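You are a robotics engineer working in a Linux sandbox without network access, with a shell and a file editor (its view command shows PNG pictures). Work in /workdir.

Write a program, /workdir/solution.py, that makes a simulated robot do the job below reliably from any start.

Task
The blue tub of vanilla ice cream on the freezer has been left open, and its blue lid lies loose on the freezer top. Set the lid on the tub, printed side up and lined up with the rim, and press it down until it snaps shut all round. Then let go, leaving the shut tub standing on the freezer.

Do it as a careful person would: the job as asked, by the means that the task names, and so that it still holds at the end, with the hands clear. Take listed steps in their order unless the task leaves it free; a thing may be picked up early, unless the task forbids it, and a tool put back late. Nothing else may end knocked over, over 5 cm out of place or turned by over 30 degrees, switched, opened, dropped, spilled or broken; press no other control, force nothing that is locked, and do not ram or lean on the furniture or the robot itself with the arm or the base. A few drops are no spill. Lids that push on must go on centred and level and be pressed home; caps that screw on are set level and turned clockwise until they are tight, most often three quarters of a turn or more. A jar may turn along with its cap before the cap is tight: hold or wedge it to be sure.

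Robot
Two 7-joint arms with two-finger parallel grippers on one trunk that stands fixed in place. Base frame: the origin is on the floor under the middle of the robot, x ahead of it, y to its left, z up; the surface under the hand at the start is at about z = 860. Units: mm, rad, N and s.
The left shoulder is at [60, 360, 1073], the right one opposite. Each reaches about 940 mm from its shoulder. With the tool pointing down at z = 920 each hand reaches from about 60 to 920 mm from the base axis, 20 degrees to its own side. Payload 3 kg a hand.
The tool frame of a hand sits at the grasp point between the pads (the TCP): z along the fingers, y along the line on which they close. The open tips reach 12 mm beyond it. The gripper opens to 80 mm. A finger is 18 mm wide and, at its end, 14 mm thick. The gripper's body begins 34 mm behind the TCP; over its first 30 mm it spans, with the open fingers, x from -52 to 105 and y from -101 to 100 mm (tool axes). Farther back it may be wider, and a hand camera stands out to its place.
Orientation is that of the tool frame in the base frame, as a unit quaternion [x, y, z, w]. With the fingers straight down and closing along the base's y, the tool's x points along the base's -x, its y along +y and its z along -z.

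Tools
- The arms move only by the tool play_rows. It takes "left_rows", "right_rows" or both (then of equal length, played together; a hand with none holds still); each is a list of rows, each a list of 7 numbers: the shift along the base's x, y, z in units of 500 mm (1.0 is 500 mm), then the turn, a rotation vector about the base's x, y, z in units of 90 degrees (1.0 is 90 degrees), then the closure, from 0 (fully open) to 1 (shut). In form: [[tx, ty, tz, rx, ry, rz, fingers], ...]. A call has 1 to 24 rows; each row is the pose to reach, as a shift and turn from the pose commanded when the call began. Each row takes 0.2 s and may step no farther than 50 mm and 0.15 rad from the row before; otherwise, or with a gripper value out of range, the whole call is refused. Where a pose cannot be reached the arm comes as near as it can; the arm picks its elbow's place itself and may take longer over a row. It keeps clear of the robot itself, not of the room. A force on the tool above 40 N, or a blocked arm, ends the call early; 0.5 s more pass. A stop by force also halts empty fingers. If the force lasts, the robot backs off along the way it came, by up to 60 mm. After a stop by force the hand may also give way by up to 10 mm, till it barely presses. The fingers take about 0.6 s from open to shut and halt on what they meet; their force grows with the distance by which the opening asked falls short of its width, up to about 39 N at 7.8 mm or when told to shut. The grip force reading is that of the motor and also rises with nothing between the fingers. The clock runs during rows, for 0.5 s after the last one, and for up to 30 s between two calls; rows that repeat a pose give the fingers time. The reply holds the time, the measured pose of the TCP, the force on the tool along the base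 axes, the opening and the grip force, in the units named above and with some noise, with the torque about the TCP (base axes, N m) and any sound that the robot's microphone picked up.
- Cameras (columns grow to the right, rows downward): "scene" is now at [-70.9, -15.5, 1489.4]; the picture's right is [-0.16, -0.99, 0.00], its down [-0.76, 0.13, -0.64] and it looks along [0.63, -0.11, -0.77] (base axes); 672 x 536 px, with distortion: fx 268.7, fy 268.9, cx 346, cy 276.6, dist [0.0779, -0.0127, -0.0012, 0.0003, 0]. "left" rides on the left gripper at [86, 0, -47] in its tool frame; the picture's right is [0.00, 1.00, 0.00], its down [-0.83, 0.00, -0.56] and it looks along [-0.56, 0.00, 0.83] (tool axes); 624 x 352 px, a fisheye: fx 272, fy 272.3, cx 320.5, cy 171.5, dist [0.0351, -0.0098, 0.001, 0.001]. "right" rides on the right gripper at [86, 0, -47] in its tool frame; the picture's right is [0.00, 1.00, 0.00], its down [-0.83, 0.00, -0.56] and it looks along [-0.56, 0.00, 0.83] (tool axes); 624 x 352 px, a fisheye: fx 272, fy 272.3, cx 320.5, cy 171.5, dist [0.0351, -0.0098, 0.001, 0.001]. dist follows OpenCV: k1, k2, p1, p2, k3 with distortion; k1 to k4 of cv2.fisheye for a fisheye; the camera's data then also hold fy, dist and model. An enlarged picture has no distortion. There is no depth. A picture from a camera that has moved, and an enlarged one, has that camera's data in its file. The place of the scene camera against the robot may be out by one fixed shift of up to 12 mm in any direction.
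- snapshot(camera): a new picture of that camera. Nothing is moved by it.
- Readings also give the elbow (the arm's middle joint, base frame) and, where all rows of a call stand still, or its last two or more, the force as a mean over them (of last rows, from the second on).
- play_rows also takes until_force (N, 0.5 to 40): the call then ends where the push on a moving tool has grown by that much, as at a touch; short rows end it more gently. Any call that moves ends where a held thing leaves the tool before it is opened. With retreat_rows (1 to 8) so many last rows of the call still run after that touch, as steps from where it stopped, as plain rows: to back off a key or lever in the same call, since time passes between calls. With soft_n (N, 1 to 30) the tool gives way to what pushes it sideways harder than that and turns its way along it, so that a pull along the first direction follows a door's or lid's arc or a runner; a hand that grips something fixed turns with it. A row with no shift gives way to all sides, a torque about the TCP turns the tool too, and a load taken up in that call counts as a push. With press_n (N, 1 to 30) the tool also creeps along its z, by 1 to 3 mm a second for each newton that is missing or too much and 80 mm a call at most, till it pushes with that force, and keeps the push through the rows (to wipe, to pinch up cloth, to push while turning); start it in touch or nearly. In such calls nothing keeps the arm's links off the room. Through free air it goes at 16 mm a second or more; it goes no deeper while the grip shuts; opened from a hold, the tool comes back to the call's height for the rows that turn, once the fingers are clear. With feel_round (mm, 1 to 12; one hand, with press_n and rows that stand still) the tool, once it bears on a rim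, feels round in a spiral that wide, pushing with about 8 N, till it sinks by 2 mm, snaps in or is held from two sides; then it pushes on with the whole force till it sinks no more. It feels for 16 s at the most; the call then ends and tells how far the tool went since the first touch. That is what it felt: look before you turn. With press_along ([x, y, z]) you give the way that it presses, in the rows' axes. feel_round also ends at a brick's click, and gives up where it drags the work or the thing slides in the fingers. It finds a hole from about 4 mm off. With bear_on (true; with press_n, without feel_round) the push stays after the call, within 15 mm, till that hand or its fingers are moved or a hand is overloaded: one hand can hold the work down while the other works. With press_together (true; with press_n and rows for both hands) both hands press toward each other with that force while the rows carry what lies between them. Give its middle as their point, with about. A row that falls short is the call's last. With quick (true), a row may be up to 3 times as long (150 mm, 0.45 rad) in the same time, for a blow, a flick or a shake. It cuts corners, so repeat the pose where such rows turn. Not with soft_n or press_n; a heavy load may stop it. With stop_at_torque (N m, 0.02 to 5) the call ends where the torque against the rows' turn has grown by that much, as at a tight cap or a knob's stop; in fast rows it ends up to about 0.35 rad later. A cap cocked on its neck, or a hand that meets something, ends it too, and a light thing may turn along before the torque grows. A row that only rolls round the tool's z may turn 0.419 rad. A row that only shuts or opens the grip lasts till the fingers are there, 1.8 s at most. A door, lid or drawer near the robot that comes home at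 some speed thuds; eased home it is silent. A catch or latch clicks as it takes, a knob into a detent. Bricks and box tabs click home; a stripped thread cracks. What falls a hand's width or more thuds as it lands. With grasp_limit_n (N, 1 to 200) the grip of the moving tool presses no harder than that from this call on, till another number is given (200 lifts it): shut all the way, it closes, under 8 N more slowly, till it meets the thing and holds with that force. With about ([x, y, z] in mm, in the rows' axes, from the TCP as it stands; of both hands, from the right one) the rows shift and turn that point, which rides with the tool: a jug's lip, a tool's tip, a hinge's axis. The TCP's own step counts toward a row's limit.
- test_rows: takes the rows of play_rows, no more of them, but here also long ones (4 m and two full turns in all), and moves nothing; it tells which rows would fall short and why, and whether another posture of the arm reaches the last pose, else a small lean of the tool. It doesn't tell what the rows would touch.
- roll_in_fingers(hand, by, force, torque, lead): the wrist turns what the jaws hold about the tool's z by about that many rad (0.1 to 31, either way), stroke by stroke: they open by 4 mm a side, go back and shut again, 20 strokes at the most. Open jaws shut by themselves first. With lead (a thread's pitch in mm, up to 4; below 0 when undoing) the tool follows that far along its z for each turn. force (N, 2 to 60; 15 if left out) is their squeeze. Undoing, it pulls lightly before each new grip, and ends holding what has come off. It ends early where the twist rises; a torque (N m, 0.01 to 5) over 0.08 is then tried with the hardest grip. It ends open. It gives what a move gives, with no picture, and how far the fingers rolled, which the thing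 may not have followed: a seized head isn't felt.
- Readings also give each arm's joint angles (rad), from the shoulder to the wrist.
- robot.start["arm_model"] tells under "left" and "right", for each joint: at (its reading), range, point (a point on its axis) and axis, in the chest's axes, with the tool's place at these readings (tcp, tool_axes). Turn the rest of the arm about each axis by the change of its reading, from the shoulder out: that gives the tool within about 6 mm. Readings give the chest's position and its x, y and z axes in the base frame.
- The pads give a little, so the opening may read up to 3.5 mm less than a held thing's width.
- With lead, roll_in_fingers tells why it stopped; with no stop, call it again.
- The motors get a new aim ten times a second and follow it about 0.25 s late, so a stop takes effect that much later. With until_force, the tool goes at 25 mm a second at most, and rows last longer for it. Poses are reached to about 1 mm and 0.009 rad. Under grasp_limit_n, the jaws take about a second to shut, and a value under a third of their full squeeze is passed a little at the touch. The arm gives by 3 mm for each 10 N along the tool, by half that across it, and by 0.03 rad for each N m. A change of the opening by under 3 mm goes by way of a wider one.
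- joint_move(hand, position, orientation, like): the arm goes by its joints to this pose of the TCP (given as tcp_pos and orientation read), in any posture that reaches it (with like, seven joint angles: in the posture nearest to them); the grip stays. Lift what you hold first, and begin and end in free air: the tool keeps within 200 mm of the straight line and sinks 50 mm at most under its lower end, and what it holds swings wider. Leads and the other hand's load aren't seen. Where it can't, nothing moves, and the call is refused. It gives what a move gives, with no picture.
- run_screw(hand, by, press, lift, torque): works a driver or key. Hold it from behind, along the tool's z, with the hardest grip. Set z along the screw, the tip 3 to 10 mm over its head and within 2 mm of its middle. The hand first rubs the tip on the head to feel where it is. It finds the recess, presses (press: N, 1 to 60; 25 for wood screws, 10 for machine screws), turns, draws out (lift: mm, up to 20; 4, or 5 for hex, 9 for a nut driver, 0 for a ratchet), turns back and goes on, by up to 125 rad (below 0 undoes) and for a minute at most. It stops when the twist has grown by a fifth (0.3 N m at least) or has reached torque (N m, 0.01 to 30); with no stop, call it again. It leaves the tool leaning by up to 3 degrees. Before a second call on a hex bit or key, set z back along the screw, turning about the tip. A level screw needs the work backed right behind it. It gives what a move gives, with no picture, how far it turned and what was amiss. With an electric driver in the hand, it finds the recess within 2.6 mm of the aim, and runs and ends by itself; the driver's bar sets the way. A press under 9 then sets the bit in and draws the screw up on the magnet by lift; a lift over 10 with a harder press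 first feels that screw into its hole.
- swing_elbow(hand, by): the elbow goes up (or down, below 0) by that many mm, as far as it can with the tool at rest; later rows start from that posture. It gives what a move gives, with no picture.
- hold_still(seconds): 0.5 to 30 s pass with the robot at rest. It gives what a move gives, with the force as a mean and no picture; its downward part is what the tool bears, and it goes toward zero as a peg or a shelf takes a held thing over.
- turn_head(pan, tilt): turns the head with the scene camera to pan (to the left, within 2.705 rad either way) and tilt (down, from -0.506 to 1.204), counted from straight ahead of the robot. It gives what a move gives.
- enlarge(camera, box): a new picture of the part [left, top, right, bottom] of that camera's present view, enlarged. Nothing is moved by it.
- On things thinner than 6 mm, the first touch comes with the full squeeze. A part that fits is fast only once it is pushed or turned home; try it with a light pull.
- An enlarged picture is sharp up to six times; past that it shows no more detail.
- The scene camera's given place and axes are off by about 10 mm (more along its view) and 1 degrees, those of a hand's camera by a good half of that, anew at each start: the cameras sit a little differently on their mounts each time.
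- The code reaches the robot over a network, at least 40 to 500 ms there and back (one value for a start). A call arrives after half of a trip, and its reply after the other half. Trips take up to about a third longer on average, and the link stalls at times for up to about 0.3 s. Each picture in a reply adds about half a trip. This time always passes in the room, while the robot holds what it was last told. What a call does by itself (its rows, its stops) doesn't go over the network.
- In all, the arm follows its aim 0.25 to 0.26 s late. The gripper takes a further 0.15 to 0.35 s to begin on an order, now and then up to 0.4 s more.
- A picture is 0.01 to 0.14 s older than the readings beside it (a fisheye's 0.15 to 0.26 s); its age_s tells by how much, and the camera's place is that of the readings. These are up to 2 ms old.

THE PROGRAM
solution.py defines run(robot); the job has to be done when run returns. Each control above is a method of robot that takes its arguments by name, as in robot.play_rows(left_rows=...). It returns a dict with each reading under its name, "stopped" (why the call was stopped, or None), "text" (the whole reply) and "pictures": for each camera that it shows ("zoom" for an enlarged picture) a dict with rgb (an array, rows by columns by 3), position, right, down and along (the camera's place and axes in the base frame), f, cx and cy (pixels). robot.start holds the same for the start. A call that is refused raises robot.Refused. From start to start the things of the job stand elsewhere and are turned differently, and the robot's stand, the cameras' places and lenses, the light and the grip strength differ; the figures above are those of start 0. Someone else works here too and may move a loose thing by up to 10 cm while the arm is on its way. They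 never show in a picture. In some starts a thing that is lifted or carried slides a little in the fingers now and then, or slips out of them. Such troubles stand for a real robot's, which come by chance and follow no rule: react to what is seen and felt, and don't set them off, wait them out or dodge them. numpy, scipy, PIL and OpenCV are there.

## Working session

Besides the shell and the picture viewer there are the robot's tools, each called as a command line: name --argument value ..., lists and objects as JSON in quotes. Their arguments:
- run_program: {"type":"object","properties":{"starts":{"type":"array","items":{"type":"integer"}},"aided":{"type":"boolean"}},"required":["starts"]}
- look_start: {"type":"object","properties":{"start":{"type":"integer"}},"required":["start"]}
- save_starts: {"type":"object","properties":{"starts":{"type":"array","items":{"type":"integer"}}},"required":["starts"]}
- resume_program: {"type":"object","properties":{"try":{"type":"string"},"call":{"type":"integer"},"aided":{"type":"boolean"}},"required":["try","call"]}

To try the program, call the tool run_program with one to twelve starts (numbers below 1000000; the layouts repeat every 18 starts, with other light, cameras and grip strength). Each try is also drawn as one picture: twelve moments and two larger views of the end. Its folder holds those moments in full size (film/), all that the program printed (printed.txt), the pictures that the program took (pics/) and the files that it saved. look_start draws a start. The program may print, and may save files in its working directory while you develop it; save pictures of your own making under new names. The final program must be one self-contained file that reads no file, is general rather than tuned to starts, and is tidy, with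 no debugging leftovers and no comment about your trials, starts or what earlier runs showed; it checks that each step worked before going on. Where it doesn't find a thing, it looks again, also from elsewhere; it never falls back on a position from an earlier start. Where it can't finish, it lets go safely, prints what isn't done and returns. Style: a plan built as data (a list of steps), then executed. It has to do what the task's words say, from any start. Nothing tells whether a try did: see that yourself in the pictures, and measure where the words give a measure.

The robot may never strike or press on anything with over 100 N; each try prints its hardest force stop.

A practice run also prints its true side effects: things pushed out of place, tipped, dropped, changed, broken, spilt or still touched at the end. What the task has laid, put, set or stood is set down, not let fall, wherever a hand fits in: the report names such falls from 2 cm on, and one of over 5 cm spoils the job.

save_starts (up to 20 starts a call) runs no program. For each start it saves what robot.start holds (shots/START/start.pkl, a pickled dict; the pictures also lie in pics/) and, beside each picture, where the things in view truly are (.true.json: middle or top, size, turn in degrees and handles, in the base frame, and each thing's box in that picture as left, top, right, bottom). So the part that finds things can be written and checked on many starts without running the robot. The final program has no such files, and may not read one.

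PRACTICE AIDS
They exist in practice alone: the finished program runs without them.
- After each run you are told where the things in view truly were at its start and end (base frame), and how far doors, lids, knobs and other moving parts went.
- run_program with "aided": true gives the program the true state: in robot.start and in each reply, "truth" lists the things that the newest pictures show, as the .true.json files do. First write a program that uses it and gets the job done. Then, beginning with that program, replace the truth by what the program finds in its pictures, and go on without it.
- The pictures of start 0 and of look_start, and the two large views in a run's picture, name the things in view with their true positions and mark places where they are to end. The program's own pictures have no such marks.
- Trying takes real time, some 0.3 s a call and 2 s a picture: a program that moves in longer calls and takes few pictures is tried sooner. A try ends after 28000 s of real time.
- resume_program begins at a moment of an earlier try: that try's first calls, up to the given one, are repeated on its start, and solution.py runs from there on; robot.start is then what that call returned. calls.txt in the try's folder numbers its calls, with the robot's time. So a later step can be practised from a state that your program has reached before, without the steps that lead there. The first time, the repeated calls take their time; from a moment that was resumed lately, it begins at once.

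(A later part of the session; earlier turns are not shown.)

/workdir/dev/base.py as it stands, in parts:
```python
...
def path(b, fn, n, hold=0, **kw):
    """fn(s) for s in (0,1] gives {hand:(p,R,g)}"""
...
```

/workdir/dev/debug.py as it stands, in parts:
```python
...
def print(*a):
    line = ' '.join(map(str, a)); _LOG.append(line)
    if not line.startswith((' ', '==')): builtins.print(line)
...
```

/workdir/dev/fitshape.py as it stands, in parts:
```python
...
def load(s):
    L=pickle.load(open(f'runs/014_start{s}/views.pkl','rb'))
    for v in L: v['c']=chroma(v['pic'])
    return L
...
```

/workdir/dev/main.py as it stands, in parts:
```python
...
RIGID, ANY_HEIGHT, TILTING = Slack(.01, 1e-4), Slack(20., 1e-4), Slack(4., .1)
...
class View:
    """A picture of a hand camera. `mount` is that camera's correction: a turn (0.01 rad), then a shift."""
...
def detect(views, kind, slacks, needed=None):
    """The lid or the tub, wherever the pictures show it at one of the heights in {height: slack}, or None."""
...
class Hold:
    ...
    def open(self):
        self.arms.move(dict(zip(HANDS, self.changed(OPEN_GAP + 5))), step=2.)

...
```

View /workdir/dev/ends.png

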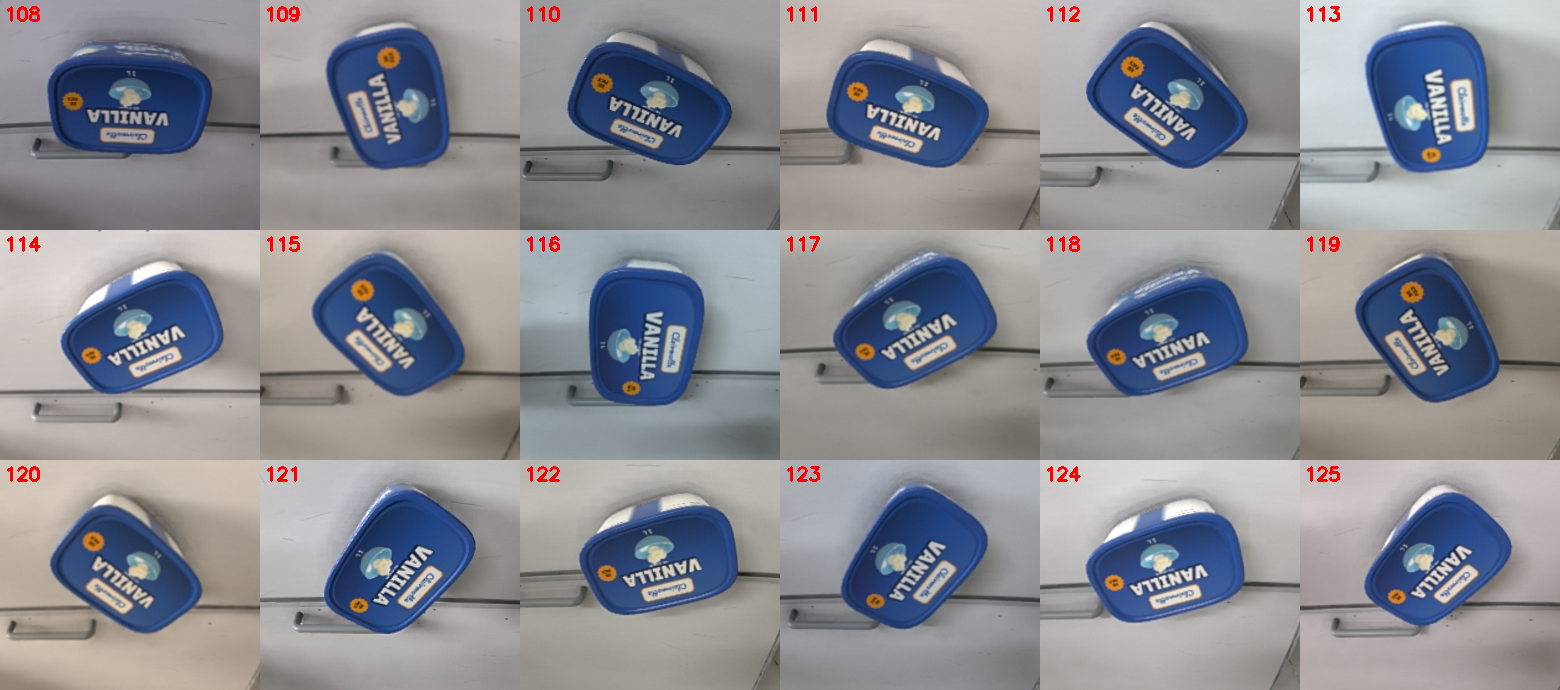

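```bash
cd /workdir && ls runs/041_start120 runs/041_start120/pics | tr '\n' ' '; echo; cat > dev/t_x.py <<'E'
import sys,glob,json
sys.path.insert(0,'dev')
from main import *
np.set_printoptions(suppress=True,linewidth=200)
for f in sorted(glob.glob(sys.argv[1]+'/pics/*t.png')):
    j=json.load(open(f[:-3]+'json')); p={k:(np.array(v) if isinstance(v,list) else v) for k,v in j.items()}; p['rgb']=cv2.imread(f)[...,::-1]
    p.setdefault('f',p.get('fx'))
    v=View(p,np.zeros(6)); s=detect([v],'tub',{860.:RIGID},.35)
    print(f.split('/')[-1],s and (s.pose*[1,1,1,57.3]).round(),p['position'].round())
E
python3 dev/t_x.py runs/041_start120; sed -n '1,3p' runs/041_start120/calls.txt | cut -c1-250
```

```text
runs/041_start120: calls.txt film film.png pics printed.txt solution.py  runs/041_start120/pics: 000_left.json 000_left.png 000_right.json 000_right.png 000_scene.json 000_scene.png 005_left.json 005_left.png 008_left.json 008_left.png 012_left.json 012_left.png 016_left.json 016_left.png 020_left.json 020_left.png 027_right.json 027_right.png 030_right.json 030_right.png 034_right.json 034_right.png 038_right.json 038_right.png 042_right.json 042_right.png 046_right.json 046_right.png 062_right.json 062_right.png 078_right.json 078_right.png 093_right.json 093_right.png 100_left.json 100_left.png 101_right.json 101_right.png 122_left.json 122_left.png 123_right.json 123_right.png 126_left.json 126_left.png 127_right.json 127_right.png 137_left.json 137_left.png 138_right.json 138_right.png 141_left.json 141_left.png 142_right.json 142_right.png 149_left.json 149_left.png 181_left.json 181_left.png 
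000_left.png [744.  52. 860.  52.] [ 474.  268. 1249.]
000_right.png [745.  47. 860.  50.] [ 472. -279. 1195.]
005_left.png None [ 630.  -23. 1132.]
008_left.png None [ 648.   49. 1177.]
012_left.png None [ 639.  142. 1121.]
016_left.png None [ 597.  -88. 1086.]
020_left.png None [ 748.  206. 1096.]
027_right.png [747.  49. 860.  51.] [ 665. -110. 1093.]
030_right.png [747.  42. 860.  48.] [ 697. -178. 1138.]
034_right.png None [ 648. -289. 1083.]
038_right.png [747.  56. 860.  50.] [ 593.  -59. 1127.]
042_right.png None [ 757. -354. 1057.]
046_right.png [747.  48. 860.  50.] [ 593. -202. 1121.]
062_right.png [747.  48. 860.  50.] [ 572. -179. 1122.]
078_right.png [746.  49. 860.  50.] [ 482. -182. 1120.]
093_right.png [746.  50. 860.  50.] [ 471. -176. 1121.]
100_left.png None [ 523.  -22. 1038.]
101_right.png None [ 733. -328. 1037.]
122_left.png None [ 738.  226. 1069.]
123_right.png [703.  90. 860.  46.] [ 741. -128. 1066.]
126_left.png None [ 715.  263. 1068.]
127_right.png [703.  91. 860.  46.] [ 690.  -90. 1066.]
137_left.png None [717. 262. 997.]
138_right.png None [690. -91. 996.]
141_left.png None [715. 262. 990.]
142_right.png None [690. -90. 989.]
149_left.png None [ 548.   87. 1208.]
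181_left.png None [ 549.   85. 1203.]
1 2.3 s play_rows
2 4.9 s play_rows
3 6.3 s hold_still
```

View /workdir/runs/041_start120/film.png

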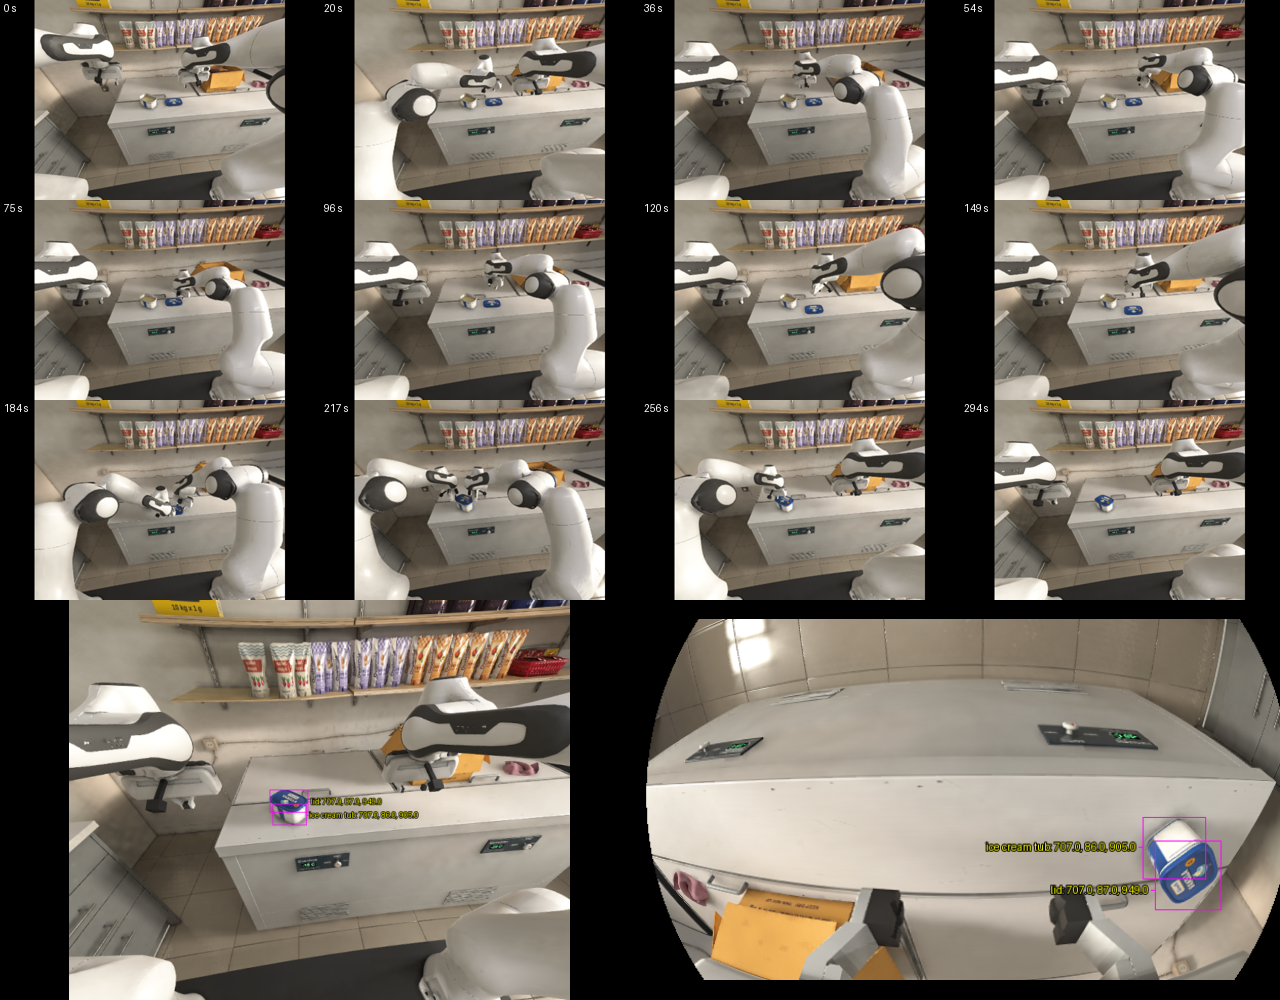

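run_program --starts '[1007,2021,3033,4049,5057,6061,7073,8089,9091,10101,11119,12127]'

```text
start 1007: the program ran to its end; ended at 225 s after 132 calls; force stops 0; side effects: none; picture: runs/042_start1007/film.png
truly, at the start (base frame, mm): ice cream tub middle [695.0, 101.0, 905.0], turned 142.0 degrees; lid middle [750.0, -150.0, 865.0], turned -90.0 degrees
truly, at the end (base frame, mm): ice cream tub middle [695.0, 101.0, 905.0], turned 142.0 degrees; lid middle [695.0, 101.0, 949.0], turned -40.0 degrees
truly, parts that move: left chest thermostat dial turns from 0 (shut) to 180 (open) degrees: 90 at the start, 90 to 90 on the way, 90 at the end; left freezer lid turns from 0 (shut) to 56 (open) degrees: -0 at the start, -0 to -0 on the way, -0 at the end; left carton flap turns from 0 (shut) to 190 (open) degrees: 234.1 at the start, 234.1 to 234.1 on the way, 234.1 at the end
The tub is shut.

start 2021: the program ran to its end; ended at 244 s after 130 calls; force stops 0; side effects: none; picture: runs/042_start2021/film.png
truly, at the start (base frame, mm): ice cream tub middle [648.0, 167.0, 905.0], turned 9.0 degrees; lid middle [700.0, -150.0, 865.0], turned -90.0 degrees
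truly, at the end (base frame, mm): ice cream tub middle [648.0, 167.0, 905.0], turned 8.0 degrees; lid middle [649.0, 167.0, 949.0], turned 8.0 degrees
truly, parts that move: left chest thermostat dial turns from 0 (shut) to 180 (open) degrees: 90 at the start, 90 to 90 on the way, 90 at the end; left freezer lid turns from 0 (shut) to 56 (open) degrees: -0 at the start, -0 to -0 on the way, -0 at the end; left carton flap turns from 0 (shut) to 190 (open) degrees: 234.1 at the start, 234.1 to 234.1 on the way, 234.1 at the end
The tub is shut.

start 3033: the program ran to its end; ended at 302 s after 157 calls; force stops 0; side effects: none; picture: runs/042_start3033/film.png
truly, at the start (base frame, mm): ice cream tub middle [742.0, 73.0, 905.0], turned -55.0 degrees; lid middle [750.0, -150.0, 865.0], turned -90.0 degrees
truly, at the end (base frame, mm): ice cream tub middle [739.0, 158.0, 905.0], turned -58.0 degrees; lid middle [739.0, 159.0, 949.0], turned -59.0 degrees
truly, parts that move: left freezer lid turns from 0 (shut) to 56 (open) degrees: -0 at the start, -0 to -0 on the way, -0 at the end; left chest thermostat dial turns from 0 (shut) to 180 (open) degrees: 90 at the start, 90 to 90 on the way, 90 at the end; left carton flap turns from 0 (shut) to 190 (open) degrees: 234.1 at the start, 234.1 to 234.1 on the way, 234.1 at the end
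The tub is shut.

start 4049: the program ran to its end; ended at 220 s after 130 calls; force stops 0; side effects: none; picture: runs/042_start4049/film.png
truly, at the start (base frame, mm): ice cream tub middle [695.0, 101.0, 905.0], turned 142.0 degrees; lid middle [750.0, -150.0, 865.0], turned -90.0 degrees
truly, at the end (base frame, mm): ice cream tub middle [695.0, 101.0, 905.0], turned 141.0 degrees; lid middle [695.0, 101.0, 949.0], turned -40.0 degrees
truly, parts that move: left chest thermostat dial turns from 0 (shut) to 180 (open) degrees: 90 at the start, 90 to 90 on the way, 90 at the end; left freezer lid turns from 0 (shut) to 56 (open) degrees: -0 at the start, -0 to -0 on the way, -0 at the end; left carton flap turns from 0 (shut) to 190 (open) degrees: 234.1 at the start, 234.1 to 234.1 on the way, 234.1 at the end; front carton flap turns from 0 (shut) to 190 (open) degrees: 255.9 at the start, 255.9 to 255.9 on the way, 255.9 at the end
The tub is shut.

start 5057: the program ran to its end; ended at 241 s after 127 calls; force stops 0; side effects: none; picture: runs/042_start5057/film.png
truly, at the start (base frame, mm): ice cream tub middle [695.0, 101.0, 905.0], turned 142.0 degrees; lid middle [750.0, -150.0, 865.0], turned -90.0 degrees
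truly, at the end (base frame, mm): ice cream tub middle [695.0, 101.0, 905.0], turned 142.0 degrees; lid middle [694.0, 102.0, 949.0], turned -40.0 degrees
truly, parts that move: left chest thermostat dial turns from 0 (shut) to 180 (open) degrees: 90 at the start, 90 to 90 on the way, 90 at the end; left freezer lid turns from 0 (shut) to 56 (open) degrees: -0 at the start, -0 to -0 on the way, -0 at the end; left carton flap turns from 0 (shut) to 190 (open) degrees: 234.1 at the start, 234.1 to 234.1 on the way, 234.1 at the end; front carton flap turns from 0 (shut) to 190 (open) degrees: 255.9 at the start, 255.9 to 255.9 on the way, 255.9 at the end
The tub is shut.

start 6061: the program ran to its end; ended at 224 s after 117 calls; force stops 0; side effects: none; picture: runs/042_start6061/film.png
truly, at the start (base frame, mm): ice cream tub middle [667.0, 81.0, 905.0], turned -33.0 degrees; lid middle [700.0, -150.0, 865.0], turned -90.0 degrees
truly, at the end (base frame, mm): ice cream tub middle [667.0, 82.0, 905.0], turned -33.0 degrees; lid middle [666.0, 82.0, 949.0], turned -34.0 degrees
truly, parts that move: left chest thermostat dial turns from 0 (shut) to 180 (open) degrees: 90 at the start, 90 to 90 on the way, 90 at the end; left freezer lid turns from 0 (shut) to 56 (open) degrees: -0 at the start, -0 to -0 on the way, -0 at the end; left carton flap turns from 0 (shut) to 190 (open) degrees: 234.1 at the start, 234.1 to 234.1 on the way, 234.1 at the end
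The tub is shut.

start 7073: the program ran to its end; ended at 238 s after 150 calls; force stops 0; side effects: none; picture: runs/042_start7073/film.png
truly, at the start (base frame, mm): ice cream tub middle [695.0, 101.0, 905.0], turned 142.0 degrees; lid middle [750.0, -150.0, 865.0], turned -90.0 degrees
truly, at the end (base frame, mm): ice cream tub middle [655.0, 152.0, 905.0], turned 142.0 degrees; lid middle [654.0, 152.0, 949.0], turned -39.0 degrees
truly, parts that move: left chest thermostat dial turns from 0 (shut) to 180 (open) degrees: 90 at the start, 90 to 90 on the way, 90 at the end; left freezer lid turns from 0 (shut) to 56 (open) degrees: -0 at the start, -0 to -0 on the way, -0 at the end; left carton flap turns from 0 (shut) to 190 (open) degrees: 234.1 at the start, 234.1 to 234.1 on the way, 234.1 at the end
Could not set the lid on the rim: the tub is no longer under the lid
The tub is shut.

start 8089: the program ran to its end; ended at 239 s after 141 calls; force stops 0; side effects: none; picture: runs/042_start8089/film.png
truly, at the start (base frame, mm): ice cream tub middle [651.0, 215.0, 905.0], turned -143.0 degrees; lid middle [700.0, -100.0, 865.0], turned -90.0 degrees
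truly, at the end (base frame, mm): ice cream tub middle [597.0, 298.0, 905.0], turned -146.0 degrees; lid middle [598.0, 297.0, 949.0], turned -145.0 degrees
truly, parts that move: left chest thermostat dial turns from 0 (shut) to 180 (open) degrees: 90 at the start, 90 to 90 on the way, 90 at the end; left freezer lid turns from 0 (shut) to 56 (open) degrees: -0 at the start, -0 to -0 on the way, -0 at the end; left carton flap turns from 0 (shut) to 190 (open) degrees: 234.1 at the start, 234.1 to 234.1 on the way, 234.1 at the end
Could not set the lid on the rim: the tub is no longer under the lid
The tub is shut.

start 9091: the program ran to its end; ended at 335 s after 155 calls; force stops 0; side effects: none; picture: runs/042_start9091/film.png
truly, at the start (base frame, mm): ice cream tub middle [674.0, 21.0, 905.0], turned 12.0 degrees; lid middle [700.0, -150.0, 865.0], turned -90.0 degrees
truly, at the end (base frame, mm): ice cream tub middle [674.0, 20.0, 905.0], turned 12.0 degrees; lid middle [674.0, 20.0, 949.0], turned -168.0 degrees
truly, parts that move: left chest thermostat dial turns from 0 (shut) to 180 (open) degrees: 90 at the start, 90 to 90 on the way, 90 at the end; left freezer lid turns from 0 (shut) to 56 (open) degrees: -0 at the start, -0 to -0 on the way, -0 at the end; left carton flap turns from 0 (shut) to 190 (open) degrees: 234.1 at the start, 234.1 to 234.1 on the way, 234.1 at the end; front carton flap turns from 0 (shut) to 190 (open) degrees: 255.9 at the start, 255.9 to 255.9 on the way, 255.9 at the end
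The tub is shut.

start 10101: the program ran to its end; ended at 185 s after 109 calls; force stops 0; side effects: none; picture: runs/042_start10101/film.png
truly, at the start (base frame, mm): ice cream tub middle [692.0, 168.0, 905.0], turned 68.0 degrees; lid middle [700.0, -150.0, 865.0], turned -90.0 degrees
truly, at the end (base frame, mm): ice cream tub middle [692.0, 167.0, 905.0], turned 69.0 degrees; lid middle [692.0, 167.0, 949.0], turned -112.0 degrees
truly, parts that move: left chest thermostat dial turns from 0 (shut) to 180 (open) degrees: 90 at the start, 90 to 90 on the way, 90 at the end; left freezer lid turns from 0 (shut) to 56 (open) degrees: -0 at the start, -0 to -0 on the way, -0 at the end; left carton flap turns from 0 (shut) to 190 (open) degrees: 234.1 at the start, 234.1 to 234.1 on the way, 234.1 at the end
The tub is shut.

start 11119: the program ran to its end; ended at 242 s after 138 calls; force stops 0; side effects: none; picture: runs/042_start11119/film.png
truly, at the start (base frame, mm): ice cream tub middle [667.0, 81.0, 905.0], turned -33.0 degrees; lid middle [700.0, -150.0, 865.0], turned -90.0 degrees
truly, at the end (base frame, mm): ice cream tub middle [639.0, -15.0, 905.0], turned -21.0 degrees; lid middle [639.0, -15.0, 949.0], turned -22.0 degrees
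truly, parts that move: left chest thermostat dial turns from 0 (shut) to 180 (open) degrees: 90 at the start, 90 to 90 on the way, 90 at the end; left freezer lid turns from 0 (shut) to 56 (open) degrees: -0 at the start, -0 to -0 on the way, -0 at the end; left carton flap turns from 0 (shut) to 190 (open) degrees: 234.1 at the start, 234.1 to 234.1 on the way, 234.1 at the end
Could not set the lid on the rim: the tub is no longer under the lid
The tub is shut.

start 12127: the program ran to its end; ended at 192 s after 119 calls; force stops 0; side effects: none; picture: runs/042_start12127/film.png
truly, at the start (base frame, mm): ice cream tub middle [667.0, 81.0, 905.0], turned -33.0 degrees; lid middle [700.0, -150.0, 865.0], turned -90.0 degrees
truly, at the end (base frame, mm): ice cream tub middle [667.0, 80.0, 905.0], turned -33.0 degrees; lid middle [666.0, 80.0, 949.0], turned -35.0 degrees
truly, parts that move: left chest thermostat dial turns from 0 (shut) to 180 (open) degrees: 90 at the start, 90 to 90 on the way, 90 at the end; left freezer lid turns from 0 (shut) to 56 (open) degrees: -0 at the start, -0 to -0 on the way, -0 at the end; left carton flap turns from 0 (shut) to 190 (open) degrees: 234.1 at the start, 234.1 to 234.1 on the way, 234.1 at the end
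The tub is shut.
```

```bash
cd /workdir && cmp solution.py dev/main.py && grep -n -i -E "truth|open\(|pickle|debug|trial|start [0-9]|imwrite|\.json|TODO" solution.py; sed -n '1,72p' solution.py; sed -n '/^class Job/,$p' solution.py
```

```text
706:    def open(self):
823:        hold.open()
948:                hold.open()
"""Set the loose lid on the ice cream tub and press it shut.

The lid is wider than a gripper opens. It is therefore nudged to a place where both hands have room,
clamped between their fingertips, carried to the tub and pressed home. PLAN, at the end, lists the steps.

Units: mm, rad, N, in the base frame.
The pose of a thing is (x, y, z of its underside, yaw of its long axis); its slope is given along its own axes.
The pose of a hand is (x, y, z of the front edge of its fingertips, yaw that it faces, lean that way).
"""
from collections import namedtuple
from contextlib import contextmanager, suppress
from heapq import heappop, heappush
from itertools import count, product

import cv2
import numpy as np
from scipy.ndimage import gaussian_filter1d
from scipy.optimize import least_squares
from scipy.spatial.transform import Rotation

rad = np.radians
UP, LEVEL = np.array([0., 0., 1.]), np.zeros(2)

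# The things. An outline is a rounded rectangle: half length, half width, height over the underside.
Ring = namedtuple('Ring', 'a b z')
ROUNDNESS = 3.92
LID_FOOT, LID_TOP = Ring(85., 57.3, 0.), Ring(85., 58.3, 8.4)
ICE_CREAM, RIM_INSIDE, RIM = Ring(75.84, 51.89, 59.7), Ring(78.95, 53.69, 89.), Ring(81.5, 56.3, 89.)
WALL_FOOT, WALL_TOP = Ring(71.6, 47.7, 6.), Ring(78.7, 54.7, 71.)
RINGS = {'lid': (LID_FOOT, LID_TOP), 'tub': (ICE_CREAM, RIM_INSIDE)}
LID_THICKNESS = 9.4
SHUT_HEIGHT = 94.2
SEAT_HEIGHT = SHUT_HEIGHT - LID_THICKNESS
NOMINAL_SURFACE = 860.
HANDLE_HEIGHT = 42.

# The robot.
HANDS = ('left', 'right')
SIDE = {'left': 1, 'right': -1}
PARK = {hand: np.array([450., 330. * SIDE[hand], 1140., 0., 0.]) for hand in HANDS}
PARK_JOINTS = [0., -.6, 0., 2.4, 0., 1.3, 0.]
TIP = np.array([-9., 0., 12.4])
CAMERA = np.array([86., 0., -47.])
FINGER_WIDTH = 18.
FINGER_POINTS = [(x, s * y, z) for x in (-9, 9) for s in (-1, 1) for y, z in ((44, 12.4), (64, -15))]
BODY_POINTS = ([(x, y, -34) for x in (-33, 33) for y in range(-104, 105, 26)]
               + [(x, y, z) for x, z in ((-52, -45), (68, -30), (105, -30)) for y in (-20, 20)])
HULL = np.array(FINGER_POINTS + BODY_POINTS, float) - TIP
ARM_LENGTH, WRIST_HEIGHT, WRIST_OFFSET = 719., 210., 88.
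WRIST_TWIST = rad(-195), rad(105)
WRIST_GIVE = .03
ARMS_CROSSING = rad(68)

# The way of working. Heights are those of the fingertips over the surface.
OPENING = 60.
SPREAD, PINCHED = 1 - OPENING / 80, 1.
LEANS = rad([12, 22, 32])
PUSH_HEIGHT, GRIP_HEIGHT, TRAVEL_HEIGHT, LOOK_HEIGHT, CHECK_HEIGHT = 5., 6.3, 140., 170., 200.
TOUCH_GAP, OPEN_GAP = 1.4, 9.
SQUEEZE, CORNER_TURN = 12., rad(2.5)
PRESS, HARD_PRESS = 8., 11.
PRESS_POINTS = (0, 0), (58, 34), (0, 38), (-58, 34), (-58, -34), (0, -38), (58, -34)
SEAT_TOLERANCE, SEATED_TILT, STEEP_TILT, SLIDE = 2.5, rad(1.6), rad(8), 9.
LEAST_LIKENESS, LEAST_PRINT = .7, .04
LEAST_MARGIN, AMPLE_MARGIN, PUSH_TOLL = 4., 20., 6.
MAX_SETBACKS = 12


class Setback(Exception):
    """A step did not work. The job goes on at the step `resume`, or else at the step's own fallback."""

    def __init__(self, why, resume=None):
class Job:
    """What is known so far, and the steps. Each step checks its outcome and raises a Setback if that is wrong."""

    def __init__(self, robot):
        self.robot, self.arms, self.planner = robot, Arms(robot), Planner(robot.start)
        self.mounts = {hand: np.zeros(6) for hand in HANDS}
        self.things, self.slope, self.sightings, self.tub_views = {}, LEVEL, [], []
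        self.grip, self.hold, self.lifted, self.press_depth = None, None, False, PRESS

    @property
    def surface(self):
        return self.planner.surface

    def note(self, kind, pose, slope=LEVEL):
        self.things[kind] = pose
        if kind == 'tub':
            self.planner.set_tub(pose)
        else:
            self.slope = slope

    def travel(self, goals):
        self.arms.travel(goals, self.surface + TRAVEL_HEIGHT)

    def view(self, hand):
        return View(self.robot.snapshot(camera=hand)['pictures'][hand], self.mounts[hand])

    def views(self, hands=HANDS):
        """Fresh pictures. A picture is older than the pose that comes with it, so the arms first come to rest."""
        self.arms.rest()
        return [self.view(hand) for hand in hands]

    def lookouts(self, target):
        """Poses to look from: round the target if there is one, then all along the freezer top."""
        def round_about(point, distance, turns):
            first = 'left' if point[1] > 0 else 'right'
            for hand, turn in product(sorted(HANDS, key=lambda hand: hand != first), turns):
                pose = viewpoint(point, -SIDE[hand] * rad(turn), rad(10), distance)
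                if self.planner.reach(hand, pose) > 0:
                    yield hand, pose

        if target is not None:
            yield from round_about(target[:3] + 30 * UP, 280, (0, 75))
        for y in (-150, 150, -400, 400):
            yield from round_about(np.array([680., y, self.surface]), 380, (0,))

    def look_for(self, kinds, slack=RIGID):
        """Looks from one place after another till all the kinds have been seen, or the lid is seen on the tub."""
        missing = list(kinds)
        slacks = {kind: {self.surface: slack} for kind in RINGS}
        if self.lifted:
            slacks['lid'][self.surface + SEAT_HEIGHT] = TILTING
        while missing:
            wanted = missing[0]
            for hand, pose in self.lookouts(self.things.get(wanted)):
                self.travel({hand: pose})
                views = self.views([hand])
                for kind in list(missing):
                    seen = detect(views, kind, slacks[kind])
                    if seen:
                        self.note(kind, seen.pose, seen.slope)
                        missing.remove(kind)
                        if kind == 'lid' and self.on_rim():
                            return
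                if wanted not in missing:
                    break
            else:
                raise Setback(f'the {wanted} was not found')

    def on_rim(self):
        return self.things['lid'][2] > self.surface + RIM.z / 2

    def touch(self, hand, pose, clear, below):
        """Lowers the hand from `clear` over the pose to at most `below` under it. Returns the height of a touch."""
        self.arms.move({hand: at_height(pose, pose[2] + clear)}, step=30.)
        if self.arms.move({hand: at_height(pose, pose[2] - below)}, step=1., until_force=2.5):
            return self.arms.measured(hand)[2]
        return None

    def carry(self, target, leans=None, exact=False):
        if not self.hold.carry(target, leans, exact):
            self.hold = None
            raise Setback('the lid has left the fingers', 'make room')

    def release(self):
        hold, self.hold = self.hold, None
        self.note('lid', hold.lid())
        hold.open()
        self.arms.rise(self.surface + TRAVEL_HEIGHT)

    def let_go(self):
        """Lays a held lid down on the ledge: right below, if it has only just left it."""
        if not self.hold:
            return
        spot, high = at_height(self.hold.lid(), self.surface), self.surface + TRAVEL_HEIGHT - GRIP_HEIGHT
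        if apart(spot, self.things['lid']) > 10 or self.on_rim():
            spot = self.planner.resting_place(self.grip)
            self.carry(at_height(self.hold.lid(), high))
            self.carry(at_height(spot, high), LEANS[[0, 0]])
        self.carry(spot + [0, 0, 8, 0])
        self.hold.shift(spot, step=1.5)
        self.release()

    # The steps.

    def find_things(self):
        self.things = {}
        if self.arms.reply is self.robot.start:
            for hand, kind in product(HANDS, RINGS):
                view = View(self.robot.start['pictures'][hand], self.mounts[hand])
                seen = detect([view], kind, {self.surface: ANY_HEIGHT})
                if seen:
                    self.note(kind, seen.pose)
        self.look_for([kind for kind in RINGS if kind not in self.things], ANY_HEIGHT)

    def calibrate(self):
        """Both cameras look at the things from several sides; their mounts are fitted so that all views agree."""
        targets = {'tub': self.things['tub'][:3] + 70 * UP, 'lid': self.things['lid'][:3] + 30 * UP}
        self.sightings = []
        for hand, own, other in (('left', 'tub', 'lid'), ('right', 'lid', 'tub')):
            looks = ((own, 0, 0, 225, -90), (own, -20, -10, 260, 0), (own, 0, 5, 225, 90),
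                     (other, 35, 20, 280, 0), (own, 90, 18, 230, 0))
            for kind, turn, lean, distance, sideways in looks:
                pose = viewpoint(targets[kind], -SIDE[hand] * rad(turn), rad(lean), distance, SIDE[hand] * sideways)
                while self.planner.reach(hand, pose) < 0:
                    pose[:2] += .02 * (self.planner.shoulder[hand] - pose[:3])[:2]
                self.travel({hand: pose})
                view, = self.views([hand])
                found = {kind: detect([view], kind, {self.surface: ANY_HEIGHT}) for kind in RINGS}
                self.sightings += [(view, kind, seen.pose) for kind, seen in found.items() if seen]
        for hand in HANDS:
            if len({view for view, _, _ in self.sightings if view.mount is self.mounts[hand]}) < 3:
                raise Setback(f'the {hand} camera saw too little of the things')
        self.fit_cameras()

    def fit_cameras(self):
        things = adjust(self.sightings, self.things, self.mounts)
        refits = [(view, kind, fit([view], kind, things[kind], (3,))) for view, kind, _ in self.sightings]
        agreed = [kind for _, kind, seen in refits if seen.support > .4 and apart(seen.pose, things[kind]) < 2.5]
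        if len(agreed) < .7 * len(refits) or len(set(agreed)) < 2:
            for mount in self.mounts.values():
                mount[:] = 0
            raise Setback('the pictures do not agree on where the things are')
        self.planner.surface = things['lid'][2]
        for kind, pose in things.items():
            self.note(kind, pose)

    def survey(self):
        """Finds the front and the back of the ledge that the things are on."""
        ledge = find_ledge({view for view, _, _ in self.sightings}, (self.things['lid'] + self.things['tub'])[:3] / 2)
        if ledge is None or ledge[1] < 150:
            raise Setback('the edges of the freezer top were not found')
        self.planner.set_ledge(*ledge, self.things['lid'])

    def check_print(self):
        shares = [printed_share(view, self.things['lid']) for view, kind, _ in self.sightings if kind == 'lid']
        if np.median(shares) < LEAST_PRINT:
            raise Setback('the lid shows no print')

    def make_room(self):
        """Nudges the lid till both hands can clamp it with a grip that also reaches the tub."""
        self.let_go()
        self.arms.closure = dict.fromkeys(HANDS, SPREAD)
        for _ in range(9):
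            self.look_for(RINGS)
            if self.on_rim():
                raise Setback('the lid lies on the tub', 'work the lid into its seat')
            if not self.planner.grips:
                raise Setback('the tub is out of reach of the two hands')
            push = self.planner.next_push(self.things['lid'])
            if push is None:
                break
            self.nudge(push)
        self.grip = max(self.planner.grips, key=lambda grip: self.planner.at_ledge(grip, self.things['lid']))
        if self.planner.at_ledge(self.grip, self.things['lid']) < LEAST_MARGIN:
            raise Setback('the hands have no room beside the lid')

    def nudge(self, push):
        before, after = np.pad(push.away, ((0, 0), (0, 2))) * (OPEN_GAP - TOUCH_GAP)
        start = push.path[0] + before
        with self.planner.attempt({push.hand: start}):
            self.travel({push.hand: at_height(start, self.surface + TRAVEL_HEIGHT)})
            self.descend({push.hand: start})
            self.arms.play([{push.hand: pose} for pose in push.path], until_force=10)
        self.arms.move({push.hand: self.arms.pose[push.hand] + after})
        self.note('lid', push.lid)

    def descend(self, goals):
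        """Lowers the hands beside the lid, feeling for what may be in the way."""
        near = {hand: at_height(pose, pose[2] + 12) for hand, pose in goals.items()}
        if not self.arms.move(near, step=10., until_force=6):
            self.arms.settle(near)
            if not self.arms.move(goals, step=3., until_force=4):
                return
        raise Setback('a hand met something beside the lid')

    def take_lid(self):
        """Clamps the lid and lifts it, from the freezer top or else from where it has missed its seat on the rim."""
        lid, on_rim = self.grip.uncrossed(self.things['lid']), self.on_rim()
        leans = self.planner.at_tub(self.grip)[1] if on_rim else LEANS[[0, 0]]
        high = self.surface + (CHECK_HEIGHT if on_rim else TRAVEL_HEIGHT) - GRIP_HEIGHT
        self.arms.closure = dict.fromkeys(HANDS, SPREAD)
        with self.planner.attempt(self.grip.clamp(lid, OPEN_GAP, leans)):
            self.travel(self.grip.clamp(at_height(lid, high), OPEN_GAP, leans))
            lid, slope, support = fit(self.views(), 'lid', lid, (8, 3, 3), TILTING if on_rim else RIGID)
            if support < .5 or not (on_rim or self.planner.at_ledge(self.grip, lid) > 0):
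                raise Setback('the lid is no longer where it was')
            self.arms.move(self.grip.clamp(at_height(lid, high), OPEN_GAP, leans))
            self.descend(self.grip.clamp(at_height(lid, lid[2] + 2), OPEN_GAP, leans, slope))
            self.arms.settle(self.grip.clamp(lid, OPEN_GAP / 2, leans, slope))
            hold = Hold(self.arms, self.grip)
            if not hold.close(lid, slope):
                hold.open()
                raise Setback('the fingertips did not close on the lid')
            self.hold, self.lifted = hold, True
            self.carry(at_height(lid, self.surface + TRAVEL_HEIGHT - GRIP_HEIGHT))

    def over_tub(self, height, exact=False):
        margin, leans = self.planner.at_tub(self.grip)
        if margin < 0:
            raise Setback('the tub now stands out of reach of this grip', 'make room')
        target = self.grip.uncrossed(at_height(self.things['tub'], self.surface + height))
        with self.planner.attempt(self.grip.clamp(target, OPEN_GAP, leans)):
            self.carry(target, leans, exact)

    def bring_lid(self):
        """Hovers over the tub, following it till it is seen right under the lid."""
        height = LOOK_HEIGHT - GRIP_HEIGHT
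        self.carry(at_height(self.hold.lid(), self.surface + height - 25))
        for _ in range(5):
            self.over_tub(height)
            views, before = self.views(), self.things['tub']
            self.hold.verify(views)
            seen = fit(views, 'tub', before, (8, 3, 3))
            if seen.support < .5:
                seen = detect(views, 'tub', {self.surface: RIGID}, needed=.4)
            if not seen:
                raise Setback('the tub is not in sight of the hands', 'make room')
            self.note('tub', seen.pose)
            if apart(seen.pose, before) < 4:
                self.tub_views = views
                return
        raise Setback('the tub does not stay in its place')

    def check_tub(self):
        earlier, self.tub_views = self.tub_views, self.views()
        if not all(likeness(*pair, self.things['tub']) > LEAST_LIKENESS for pair in zip(earlier, self.tub_views)):
            raise Setback('the tub is no longer under the lid')

    def set_lid(self):
        self.over_tub(RIM.z + 12)
        self.over_tub(RIM.z + 4, exact=True)
        self.check_tub()
        self.hold.shift(self.grip.uncrossed(at_height(self.things['tub'], self.surface + SEAT_HEIGHT + .8)), step=1.5)
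        self.check_tub()
        self.release()

    def finger_on_lid(self):
        """A hand, and its poses on the middle of the shut lid and on the points round it."""
        lid = at_height(self.things['lid'], self.surface + SHUT_HEIGHT)
        return self.planner.fingertip_on(place(lid, np.pad(PRESS_POINTS, ((0, 0), (0, 1)))))

    def seat_lid(self):
        """Sees and feels whether the lid lies in its seat. If it rides on the rim, it is slid toward its high side."""
        for _ in range(3):
            self.find_lid_on_tub()
            tilt = np.hypot(*self.slope)
            if tilt > STEEP_TILT:
                break
            hand, (pose, *_) = self.finger_on_lid()
            self.arms.closure[hand] = PINCHED
            self.travel({hand: at_height(pose, self.surface + TRAVEL_HEIGHT)})
            z = self.touch(hand, pose, 10, 4)
            if z is None:
                raise Setback('the lid was not felt on the tub')
            if z < pose[2] + SEAT_TOLERANCE and (self.arms.snapped or tilt < SEATED_TILT):
                return
            uphill = np.r_[turned(np.r_[self.slope / tilt, 0], self.things['lid'][3]), 0, 0]
            path = self.arms.pose[hand] + np.linspace(0, SLIDE * uphill, 10)
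            self.arms.play([{hand: pose} for pose in path], press_n=4)
            self.arms.adopt(hand)
        raise Setback('the lid rides on the rim', 'take the lid')

    def press_shut(self):
        """Presses on the middle of the lid and all round it, feeling that it is down and listening for the snap."""
        hand, poses = self.finger_on_lid()
        for pose in poses:
            self.arms.move({hand: at_height(self.arms.pose[hand], pose[2] + 10)})
            self.arms.move({hand: at_height(pose, pose[2] + 10)})
            self.arms.move({hand: at_height(pose, pose[2] - self.press_depth)}, step=1.5, hold=3)
            if self.arms.measured(hand)[2] > pose[2] + SEAT_TOLERANCE or self.arms.force(hand)[2] < 6:
                raise Setback('the lid is not down all round')
        if not self.arms.snapped:
            self.press_depth = HARD_PRESS
            raise Setback('no snap was heard')

    def find_lid_on_tub(self):
        self.look_for(['lid'])
        if not self.on_rim():
            raise Setback('the lid is not on the tub', 'make room')

    def withdraw(self):
        self.let_go()
        self.travel({})


Step = namedtuple('Step', 'name action fallback')
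PLAN = [
    Step('find the things', Job.find_things, 'find the things'),
    Step('calibrate the cameras', Job.calibrate, 'find the things'),
    Step('survey the freezer top', Job.survey, 'find the things'),
    Step('see that the lid is printed side up', Job.check_print, 'find the things'),
    Step('make room', Job.make_room, 'make room'),
    Step('take the lid', Job.take_lid, 'make room'),
    Step('bring the lid over the tub', Job.bring_lid, 'bring the lid over the tub'),
    Step('set the lid on the rim', Job.set_lid, 'bring the lid over the tub'),
    Step('work the lid into its seat', Job.seat_lid, 'work the lid into its seat'),
    Step('press the lid shut', Job.press_shut, 'work the lid into its seat'),
    Step('see that the tub stands shut', Job.find_lid_on_tub, 'see that the tub stands shut'),
    Step('take the hands away', Job.withdraw, 'take the hands away'),
]


def run(robot):
    job, names = Job(robot), [step.name for step in PLAN]
    index = setbacks = 0
    while index < len(PLAN) and setbacks < MAX_SETBACKS:
        step = PLAN[index]
        try:
            step.action(job)
            index += 1
        except (Setback, robot.Refused) as trouble:
            print(f'Could not {step.name}: {trouble}')
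            index = names.index(getattr(trouble, 'resume', None) or step.fallback)
            setbacks += 1
    if index == len(PLAN):
        print('The tub is shut.')
        return
    print('Not done: ' + ', '.join(names[index:-1] or names[index:]))
    for _ in range(2):
        with suppress(Setback, robot.Refused):
            job.withdraw()
```

run_program --starts '[18001,18008,18009,18012,18014,18016,18006,18015,18002,18010,18005,18011]'

```text
start 18001: the program ran to its end; ended at 281 s after 154 calls; force stops 0; side effects: none; picture: runs/043_start18001/film.png
truly, at the start (base frame, mm): ice cream tub middle [674.0, 21.0, 905.0], turned 12.0 degrees; lid middle [700.0, -150.0, 865.0], turned -90.0 degrees
truly, at the end (base frame, mm): ice cream tub middle [673.0, 19.0, 905.0], turned 12.0 degrees; lid middle [673.0, 19.0, 949.0], turned -167.0 degrees
truly, parts that move: left chest thermostat dial turns from 0 (shut) to 180 (open) degrees: 90 at the start, 90 to 90 on the way, 90 at the end; left freezer lid turns from 0 (shut) to 56 (open) degrees: -0 at the start, -0 to -0 on the way, -0 at the end; left carton flap turns from 0 (shut) to 190 (open) degrees: 234.1 at the start, 234.1 to 234.1 on the way, 234.1 at the end; front carton flap turns from 0 (shut) to 190 (open) degrees: 255.9 at the start, 255.9 to 255.9 on the way, 255.9 at the end
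The tub is shut.

start 18008: the program ran to its end; ended at 258 s after 140 calls; force stops 0; side effects: none; picture: runs/043_start18008/film.png
truly, at the start (base frame, mm): ice cream tub middle [667.0, 48.0, 905.0], turned -6.0 degrees; lid middle [700.0, -150.0, 865.0], turned -90.0 degrees
truly, at the end (base frame, mm): ice cream tub middle [667.0, 47.0, 905.0], turned -6.0 degrees; lid middle [666.0, 47.0, 949.0], turned -6.0 degrees
truly, parts that move: left chest thermostat dial turns from 0 (shut) to 180 (open) degrees: 90 at the start, 90 to 90 on the way, 90 at the end; left freezer lid turns from 0 (shut) to 56 (open) degrees: -0 at the start, -0 to -0 on the way, -0 at the end; left carton flap turns from 0 (shut) to 190 (open) degrees: 234.1 at the start, 234.1 to 234.1 on the way, 234.1 at the end; front carton flap turns from 0 (shut) to 190 (open) degrees: 255.9 at the start, 255.9 to 255.9 on the way, 255.9 at the end
The tub is shut.

start 18009: the program ran to its end; ended at 317 s after 150 calls; force stops 0; side effects: none; picture: runs/043_start18009/film.png
truly, at the start (base frame, mm): ice cream tub middle [742.0, 73.0, 905.0], turned -55.0 degrees; lid middle [750.0, -150.0, 865.0], turned -90.0 degrees
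truly, at the end (base frame, mm): ice cream tub middle [742.0, 72.0, 905.0], turned -55.0 degrees; lid middle [742.0, 73.0, 949.0], turned -57.0 degrees
truly, parts that move: left chest thermostat dial turns from 0 (shut) to 180 (open) degrees: 90 at the start, 90 to 90 on the way, 90 at the end; left freezer lid turns from 0 (shut) to 56 (open) degrees: -0 at the start, -0 to -0 on the way, -0 at the end; left carton flap turns from 0 (shut) to 190 (open) degrees: 234.1 at the start, 234.1 to 234.1 on the way, 234.1 at the end
The tub is shut.

start 18012: the program ran to its end; ended at 249 s after 134 calls; force stops 0; side effects: none; picture: runs/043_start18012/film.png
truly, at the start (base frame, mm): ice cream tub middle [743.0, 51.0, 905.0], turned 50.0 degrees; lid middle [750.0, -200.0, 865.0], turned -90.0 degrees
truly, at the end (base frame, mm): ice cream tub middle [742.0, 49.0, 905.0], turned 51.0 degrees
truly, parts that move: left chest thermostat dial turns from 0 (shut) to 180 (open) degrees: 90 at the start, 90 to 90 on the way, 90 at the end; left freezer lid turns from 0 (shut) to 56 (open) degrees: -0 at the start, -0 to -0 on the way, -0 at the end; left carton flap turns from 0 (shut) to 190 (open) degrees: 234.1 at the start, 234.1 to 234.1 on the way, 234.1 at the end
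The tub is shut.

start 18014: the program ran to its end; ended at 171 s after 109 calls; force stops 0; side effects: none; picture: runs/043_start18014/film.png
truly, at the start (base frame, mm): ice cream tub middle [709.0, 144.0, 905.0], turned 107.0 degrees; lid middle [700.0, -200.0, 865.0], turned -90.0 degrees
truly, at the end (base frame, mm): ice cream tub middle [709.0, 145.0, 905.0], turned 107.0 degrees; lid middle [709.0, 145.0, 949.0], turned -73.0 degrees
truly, parts that move: left freezer lid turns from 0 (shut) to 56 (open) degrees: -0 at the start, -0 to -0 on the way, -0 at the end; left chest thermostat dial turns from 0 (shut) to 180 (open) degrees: 90 at the start, 90 to 90 on the way, 90 at the end; left carton flap turns from 0 (shut) to 190 (open) degrees: 234.1 at the start, 234.1 to 234.1 on the way, 234.1 at the end
The tub is shut.

start 18016: the program ran to its end; ended at 282 s after 137 calls; force stops 0; side effects: none; picture: runs/043_start18016/film.png
truly, at the start (base frame, mm): ice cream tub middle [699.0, 179.0, 905.0], turned 111.0 degrees; lid middle [700.0, -150.0, 865.0], turned -90.0 degrees
truly, at the end (base frame, mm): ice cream tub middle [667.0, 260.0, 905.0], turned 110.0 degrees; lid middle [667.0, 261.0, 949.0], turned -71.0 degrees
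truly, parts that move: left chest thermostat dial turns from 0 (shut) to 180 (open) degrees: 90 at the start, 90 to 90 on the way, 90 at the end; left freezer lid turns from 0 (shut) to 56 (open) degrees: -0 at the start, -0 to -0 on the way, -0 at the end; left carton flap turns from 0 (shut) to 190 (open) degrees: 234.1 at the start, 234.1 to 234.1 on the way, 234.1 at the end
Could not set the lid on the rim: the tub is no longer under the lid
The tub is shut.

start 18006: the program ran to its end; ended at 211 s after 125 calls; force stops 0; side effects: none; picture: runs/043_start18006/film.png
truly, at the start (base frame, mm): ice cream tub middle [667.0, 57.0, 905.0], turned 118.0 degrees; lid middle [750.0, -200.0, 865.0], turned -90.0 degrees
truly, at the end (base frame, mm): ice cream tub middle [666.0, 57.0, 905.0], turned 117.0 degrees; lid middle [667.0, 57.0, 949.0], turned -62.0 degrees
truly, parts that move: left chest thermostat dial turns from 0 (shut) to 180 (open) degrees: 90 at the start, 90 to 90 on the way, 90 at the end; left freezer lid turns from 0 (shut) to 56 (open) degrees: -0 at the start, -0 to -0 on the way, -0 at the end; left carton flap turns from 0 (shut) to 190 (open) degrees: 234.1 at the start, 234.1 to 234.1 on the way, 234.1 at the end; front carton flap turns from 0 (shut) to 190 (open) degrees: 255.9 at the start, 255.9 to 255.9 on the way, 255.9 at the end
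The tub is shut.

start 18015: the program ran to its end; ended at 236 s after 138 calls; force stops 0; side effects: none; picture: runs/043_start18015/film.png
truly, at the start (base frame, mm): ice cream tub middle [668.0, 73.0, 905.0], turned -31.0 degrees; lid middle [700.0, -200.0, 865.0], turned -90.0 degrees
truly, at the end (base frame, mm): ice cream tub middle [681.0, 153.0, 905.0], turned -37.0 degrees; lid middle [681.0, 154.0, 949.0], turned -39.0 degrees
truly, parts that move: left chest thermostat dial turns from 0 (shut) to 180 (open) degrees: 90 at the start, 90 to 90 on the way, 90 at the end; left freezer lid turns from 0 (shut) to 56 (open) degrees: -0 at the start, -0 to -0 on the way, -0 at the end; left carton flap turns from 0 (shut) to 190 (open) degrees: 234.1 at the start, 234.1 to 234.1 on the way, 234.1 at the end
Could not set the lid on the rim: the tub is no longer under the lid
The tub is shut.

start 18002: the program ran to its end; ended at 217 s after 118 calls; force stops 0; side effects: none; picture: runs/043_start18002/film.png
truly, at the start (base frame, mm): ice cream tub middle [597.0, 94.0, 905.0], turned 63.0 degrees; lid middle [650.0, -200.0, 865.0], turned -90.0 degrees
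truly, at the end (base frame, mm): ice cream tub middle [598.0, 93.0, 905.0], turned 64.0 degrees; lid middle [598.0, 93.0, 949.0], turned -116.0 degrees
truly, parts that move: left chest thermostat dial turns from 0 (shut) to 180 (open) degrees: 90 at the start, 90 to 90 on the way, 90 at the end; left freezer lid turns from 0 (shut) to 56 (open) degrees: -0 at the start, -0 to -0 on the way, -0 at the end; left carton flap turns from 0 (shut) to 190 (open) degrees: 234.1 at the start, 234.1 to 234.1 on the way, 234.1 at the end
The tub is shut.

start 18010: the program ran to its end; ended at 198 s after 118 calls; force stops 0; side effects: none; picture: runs/043_start18010/film.png
truly, at the start (base frame, mm): ice cream tub middle [633.0, 76.0, 905.0], turned -66.0 degrees; lid middle [650.0, -200.0, 865.0], turned -90.0 degrees
truly, at the end (base frame, mm): ice cream tub middle [633.0, 76.0, 905.0], turned -65.0 degrees; lid middle [633.0, 77.0, 949.0], turned -66.0 degrees
truly, parts that move: left chest thermostat dial turns from 0 (shut) to 180 (open) degrees: 90 at the start, 90 to 90 on the way, 90 at the end; left freezer lid turns from 0 (shut) to 56 (open) degrees: -0 at the start, -0 to -0 on the way, -0 at the end; left carton flap turns from 0 (shut) to 190 (open) degrees: 234.1 at the start, 234.1 to 234.1 on the way, 234.1 at the end
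The tub is shut.

start 18005: the program ran to its end; ended at 266 s after 130 calls; force stops 0; side effects: none; picture: runs/043_start18005/film.png
truly, at the start (base frame, mm): ice cream tub middle [648.0, 167.0, 905.0], turned 9.0 degrees; lid middle [700.0, -150.0, 865.0], turned -90.0 degrees
truly, at the end (base frame, mm): ice cream tub middle [648.0, 167.0, 905.0], turned 9.0 degrees; lid middle [648.0, 167.0, 949.0], turned 9.0 degrees
truly, parts that move: left chest thermostat dial turns from 0 (shut) to 180 (open) degrees: 90 at the start, 90 to 90 on the way, 90 at the end; left freezer lid turns from 0 (shut) to 56 (open) degrees: -0 at the start, -0 to -0 on the way, -0 at the end; left carton flap turns from 0 (shut) to 190 (open) degrees: 234.1 at the start, 234.1 to 234.1 on the way, 234.1 at the end
The tub is shut.

start 18011: the program ran to its end; ended at 205 s after 119 calls; force stops 0; side effects: none; picture: runs/043_start18011/film.png
truly, at the start (base frame, mm): ice cream tub middle [680.0, 148.0, 905.0], turned -153.0 degrees; lid middle [700.0, -150.0, 865.0], turned -90.0 degrees
truly, at the end (base frame, mm): ice cream tub middle [679.0, 146.0, 905.0], turned -153.0 degrees; lid middle [679.0, 146.0, 949.0], turned -154.0 degrees
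truly, parts that move: left chest thermostat dial turns from 0 (shut) to 180 (open) degrees: 90 at the start, 90 to 90 on the way, 90 at the end; left freezer lid turns from 0 (shut) to 56 (open) degrees: -0 at the start, -0 to -0 on the way, -0 at the end; left carton flap turns from 0 (shut) to 190 (open) degrees: 234.1 at the start, 234.1 to 234.1 on the way, 234.1 at the end
The tub is shut.
```

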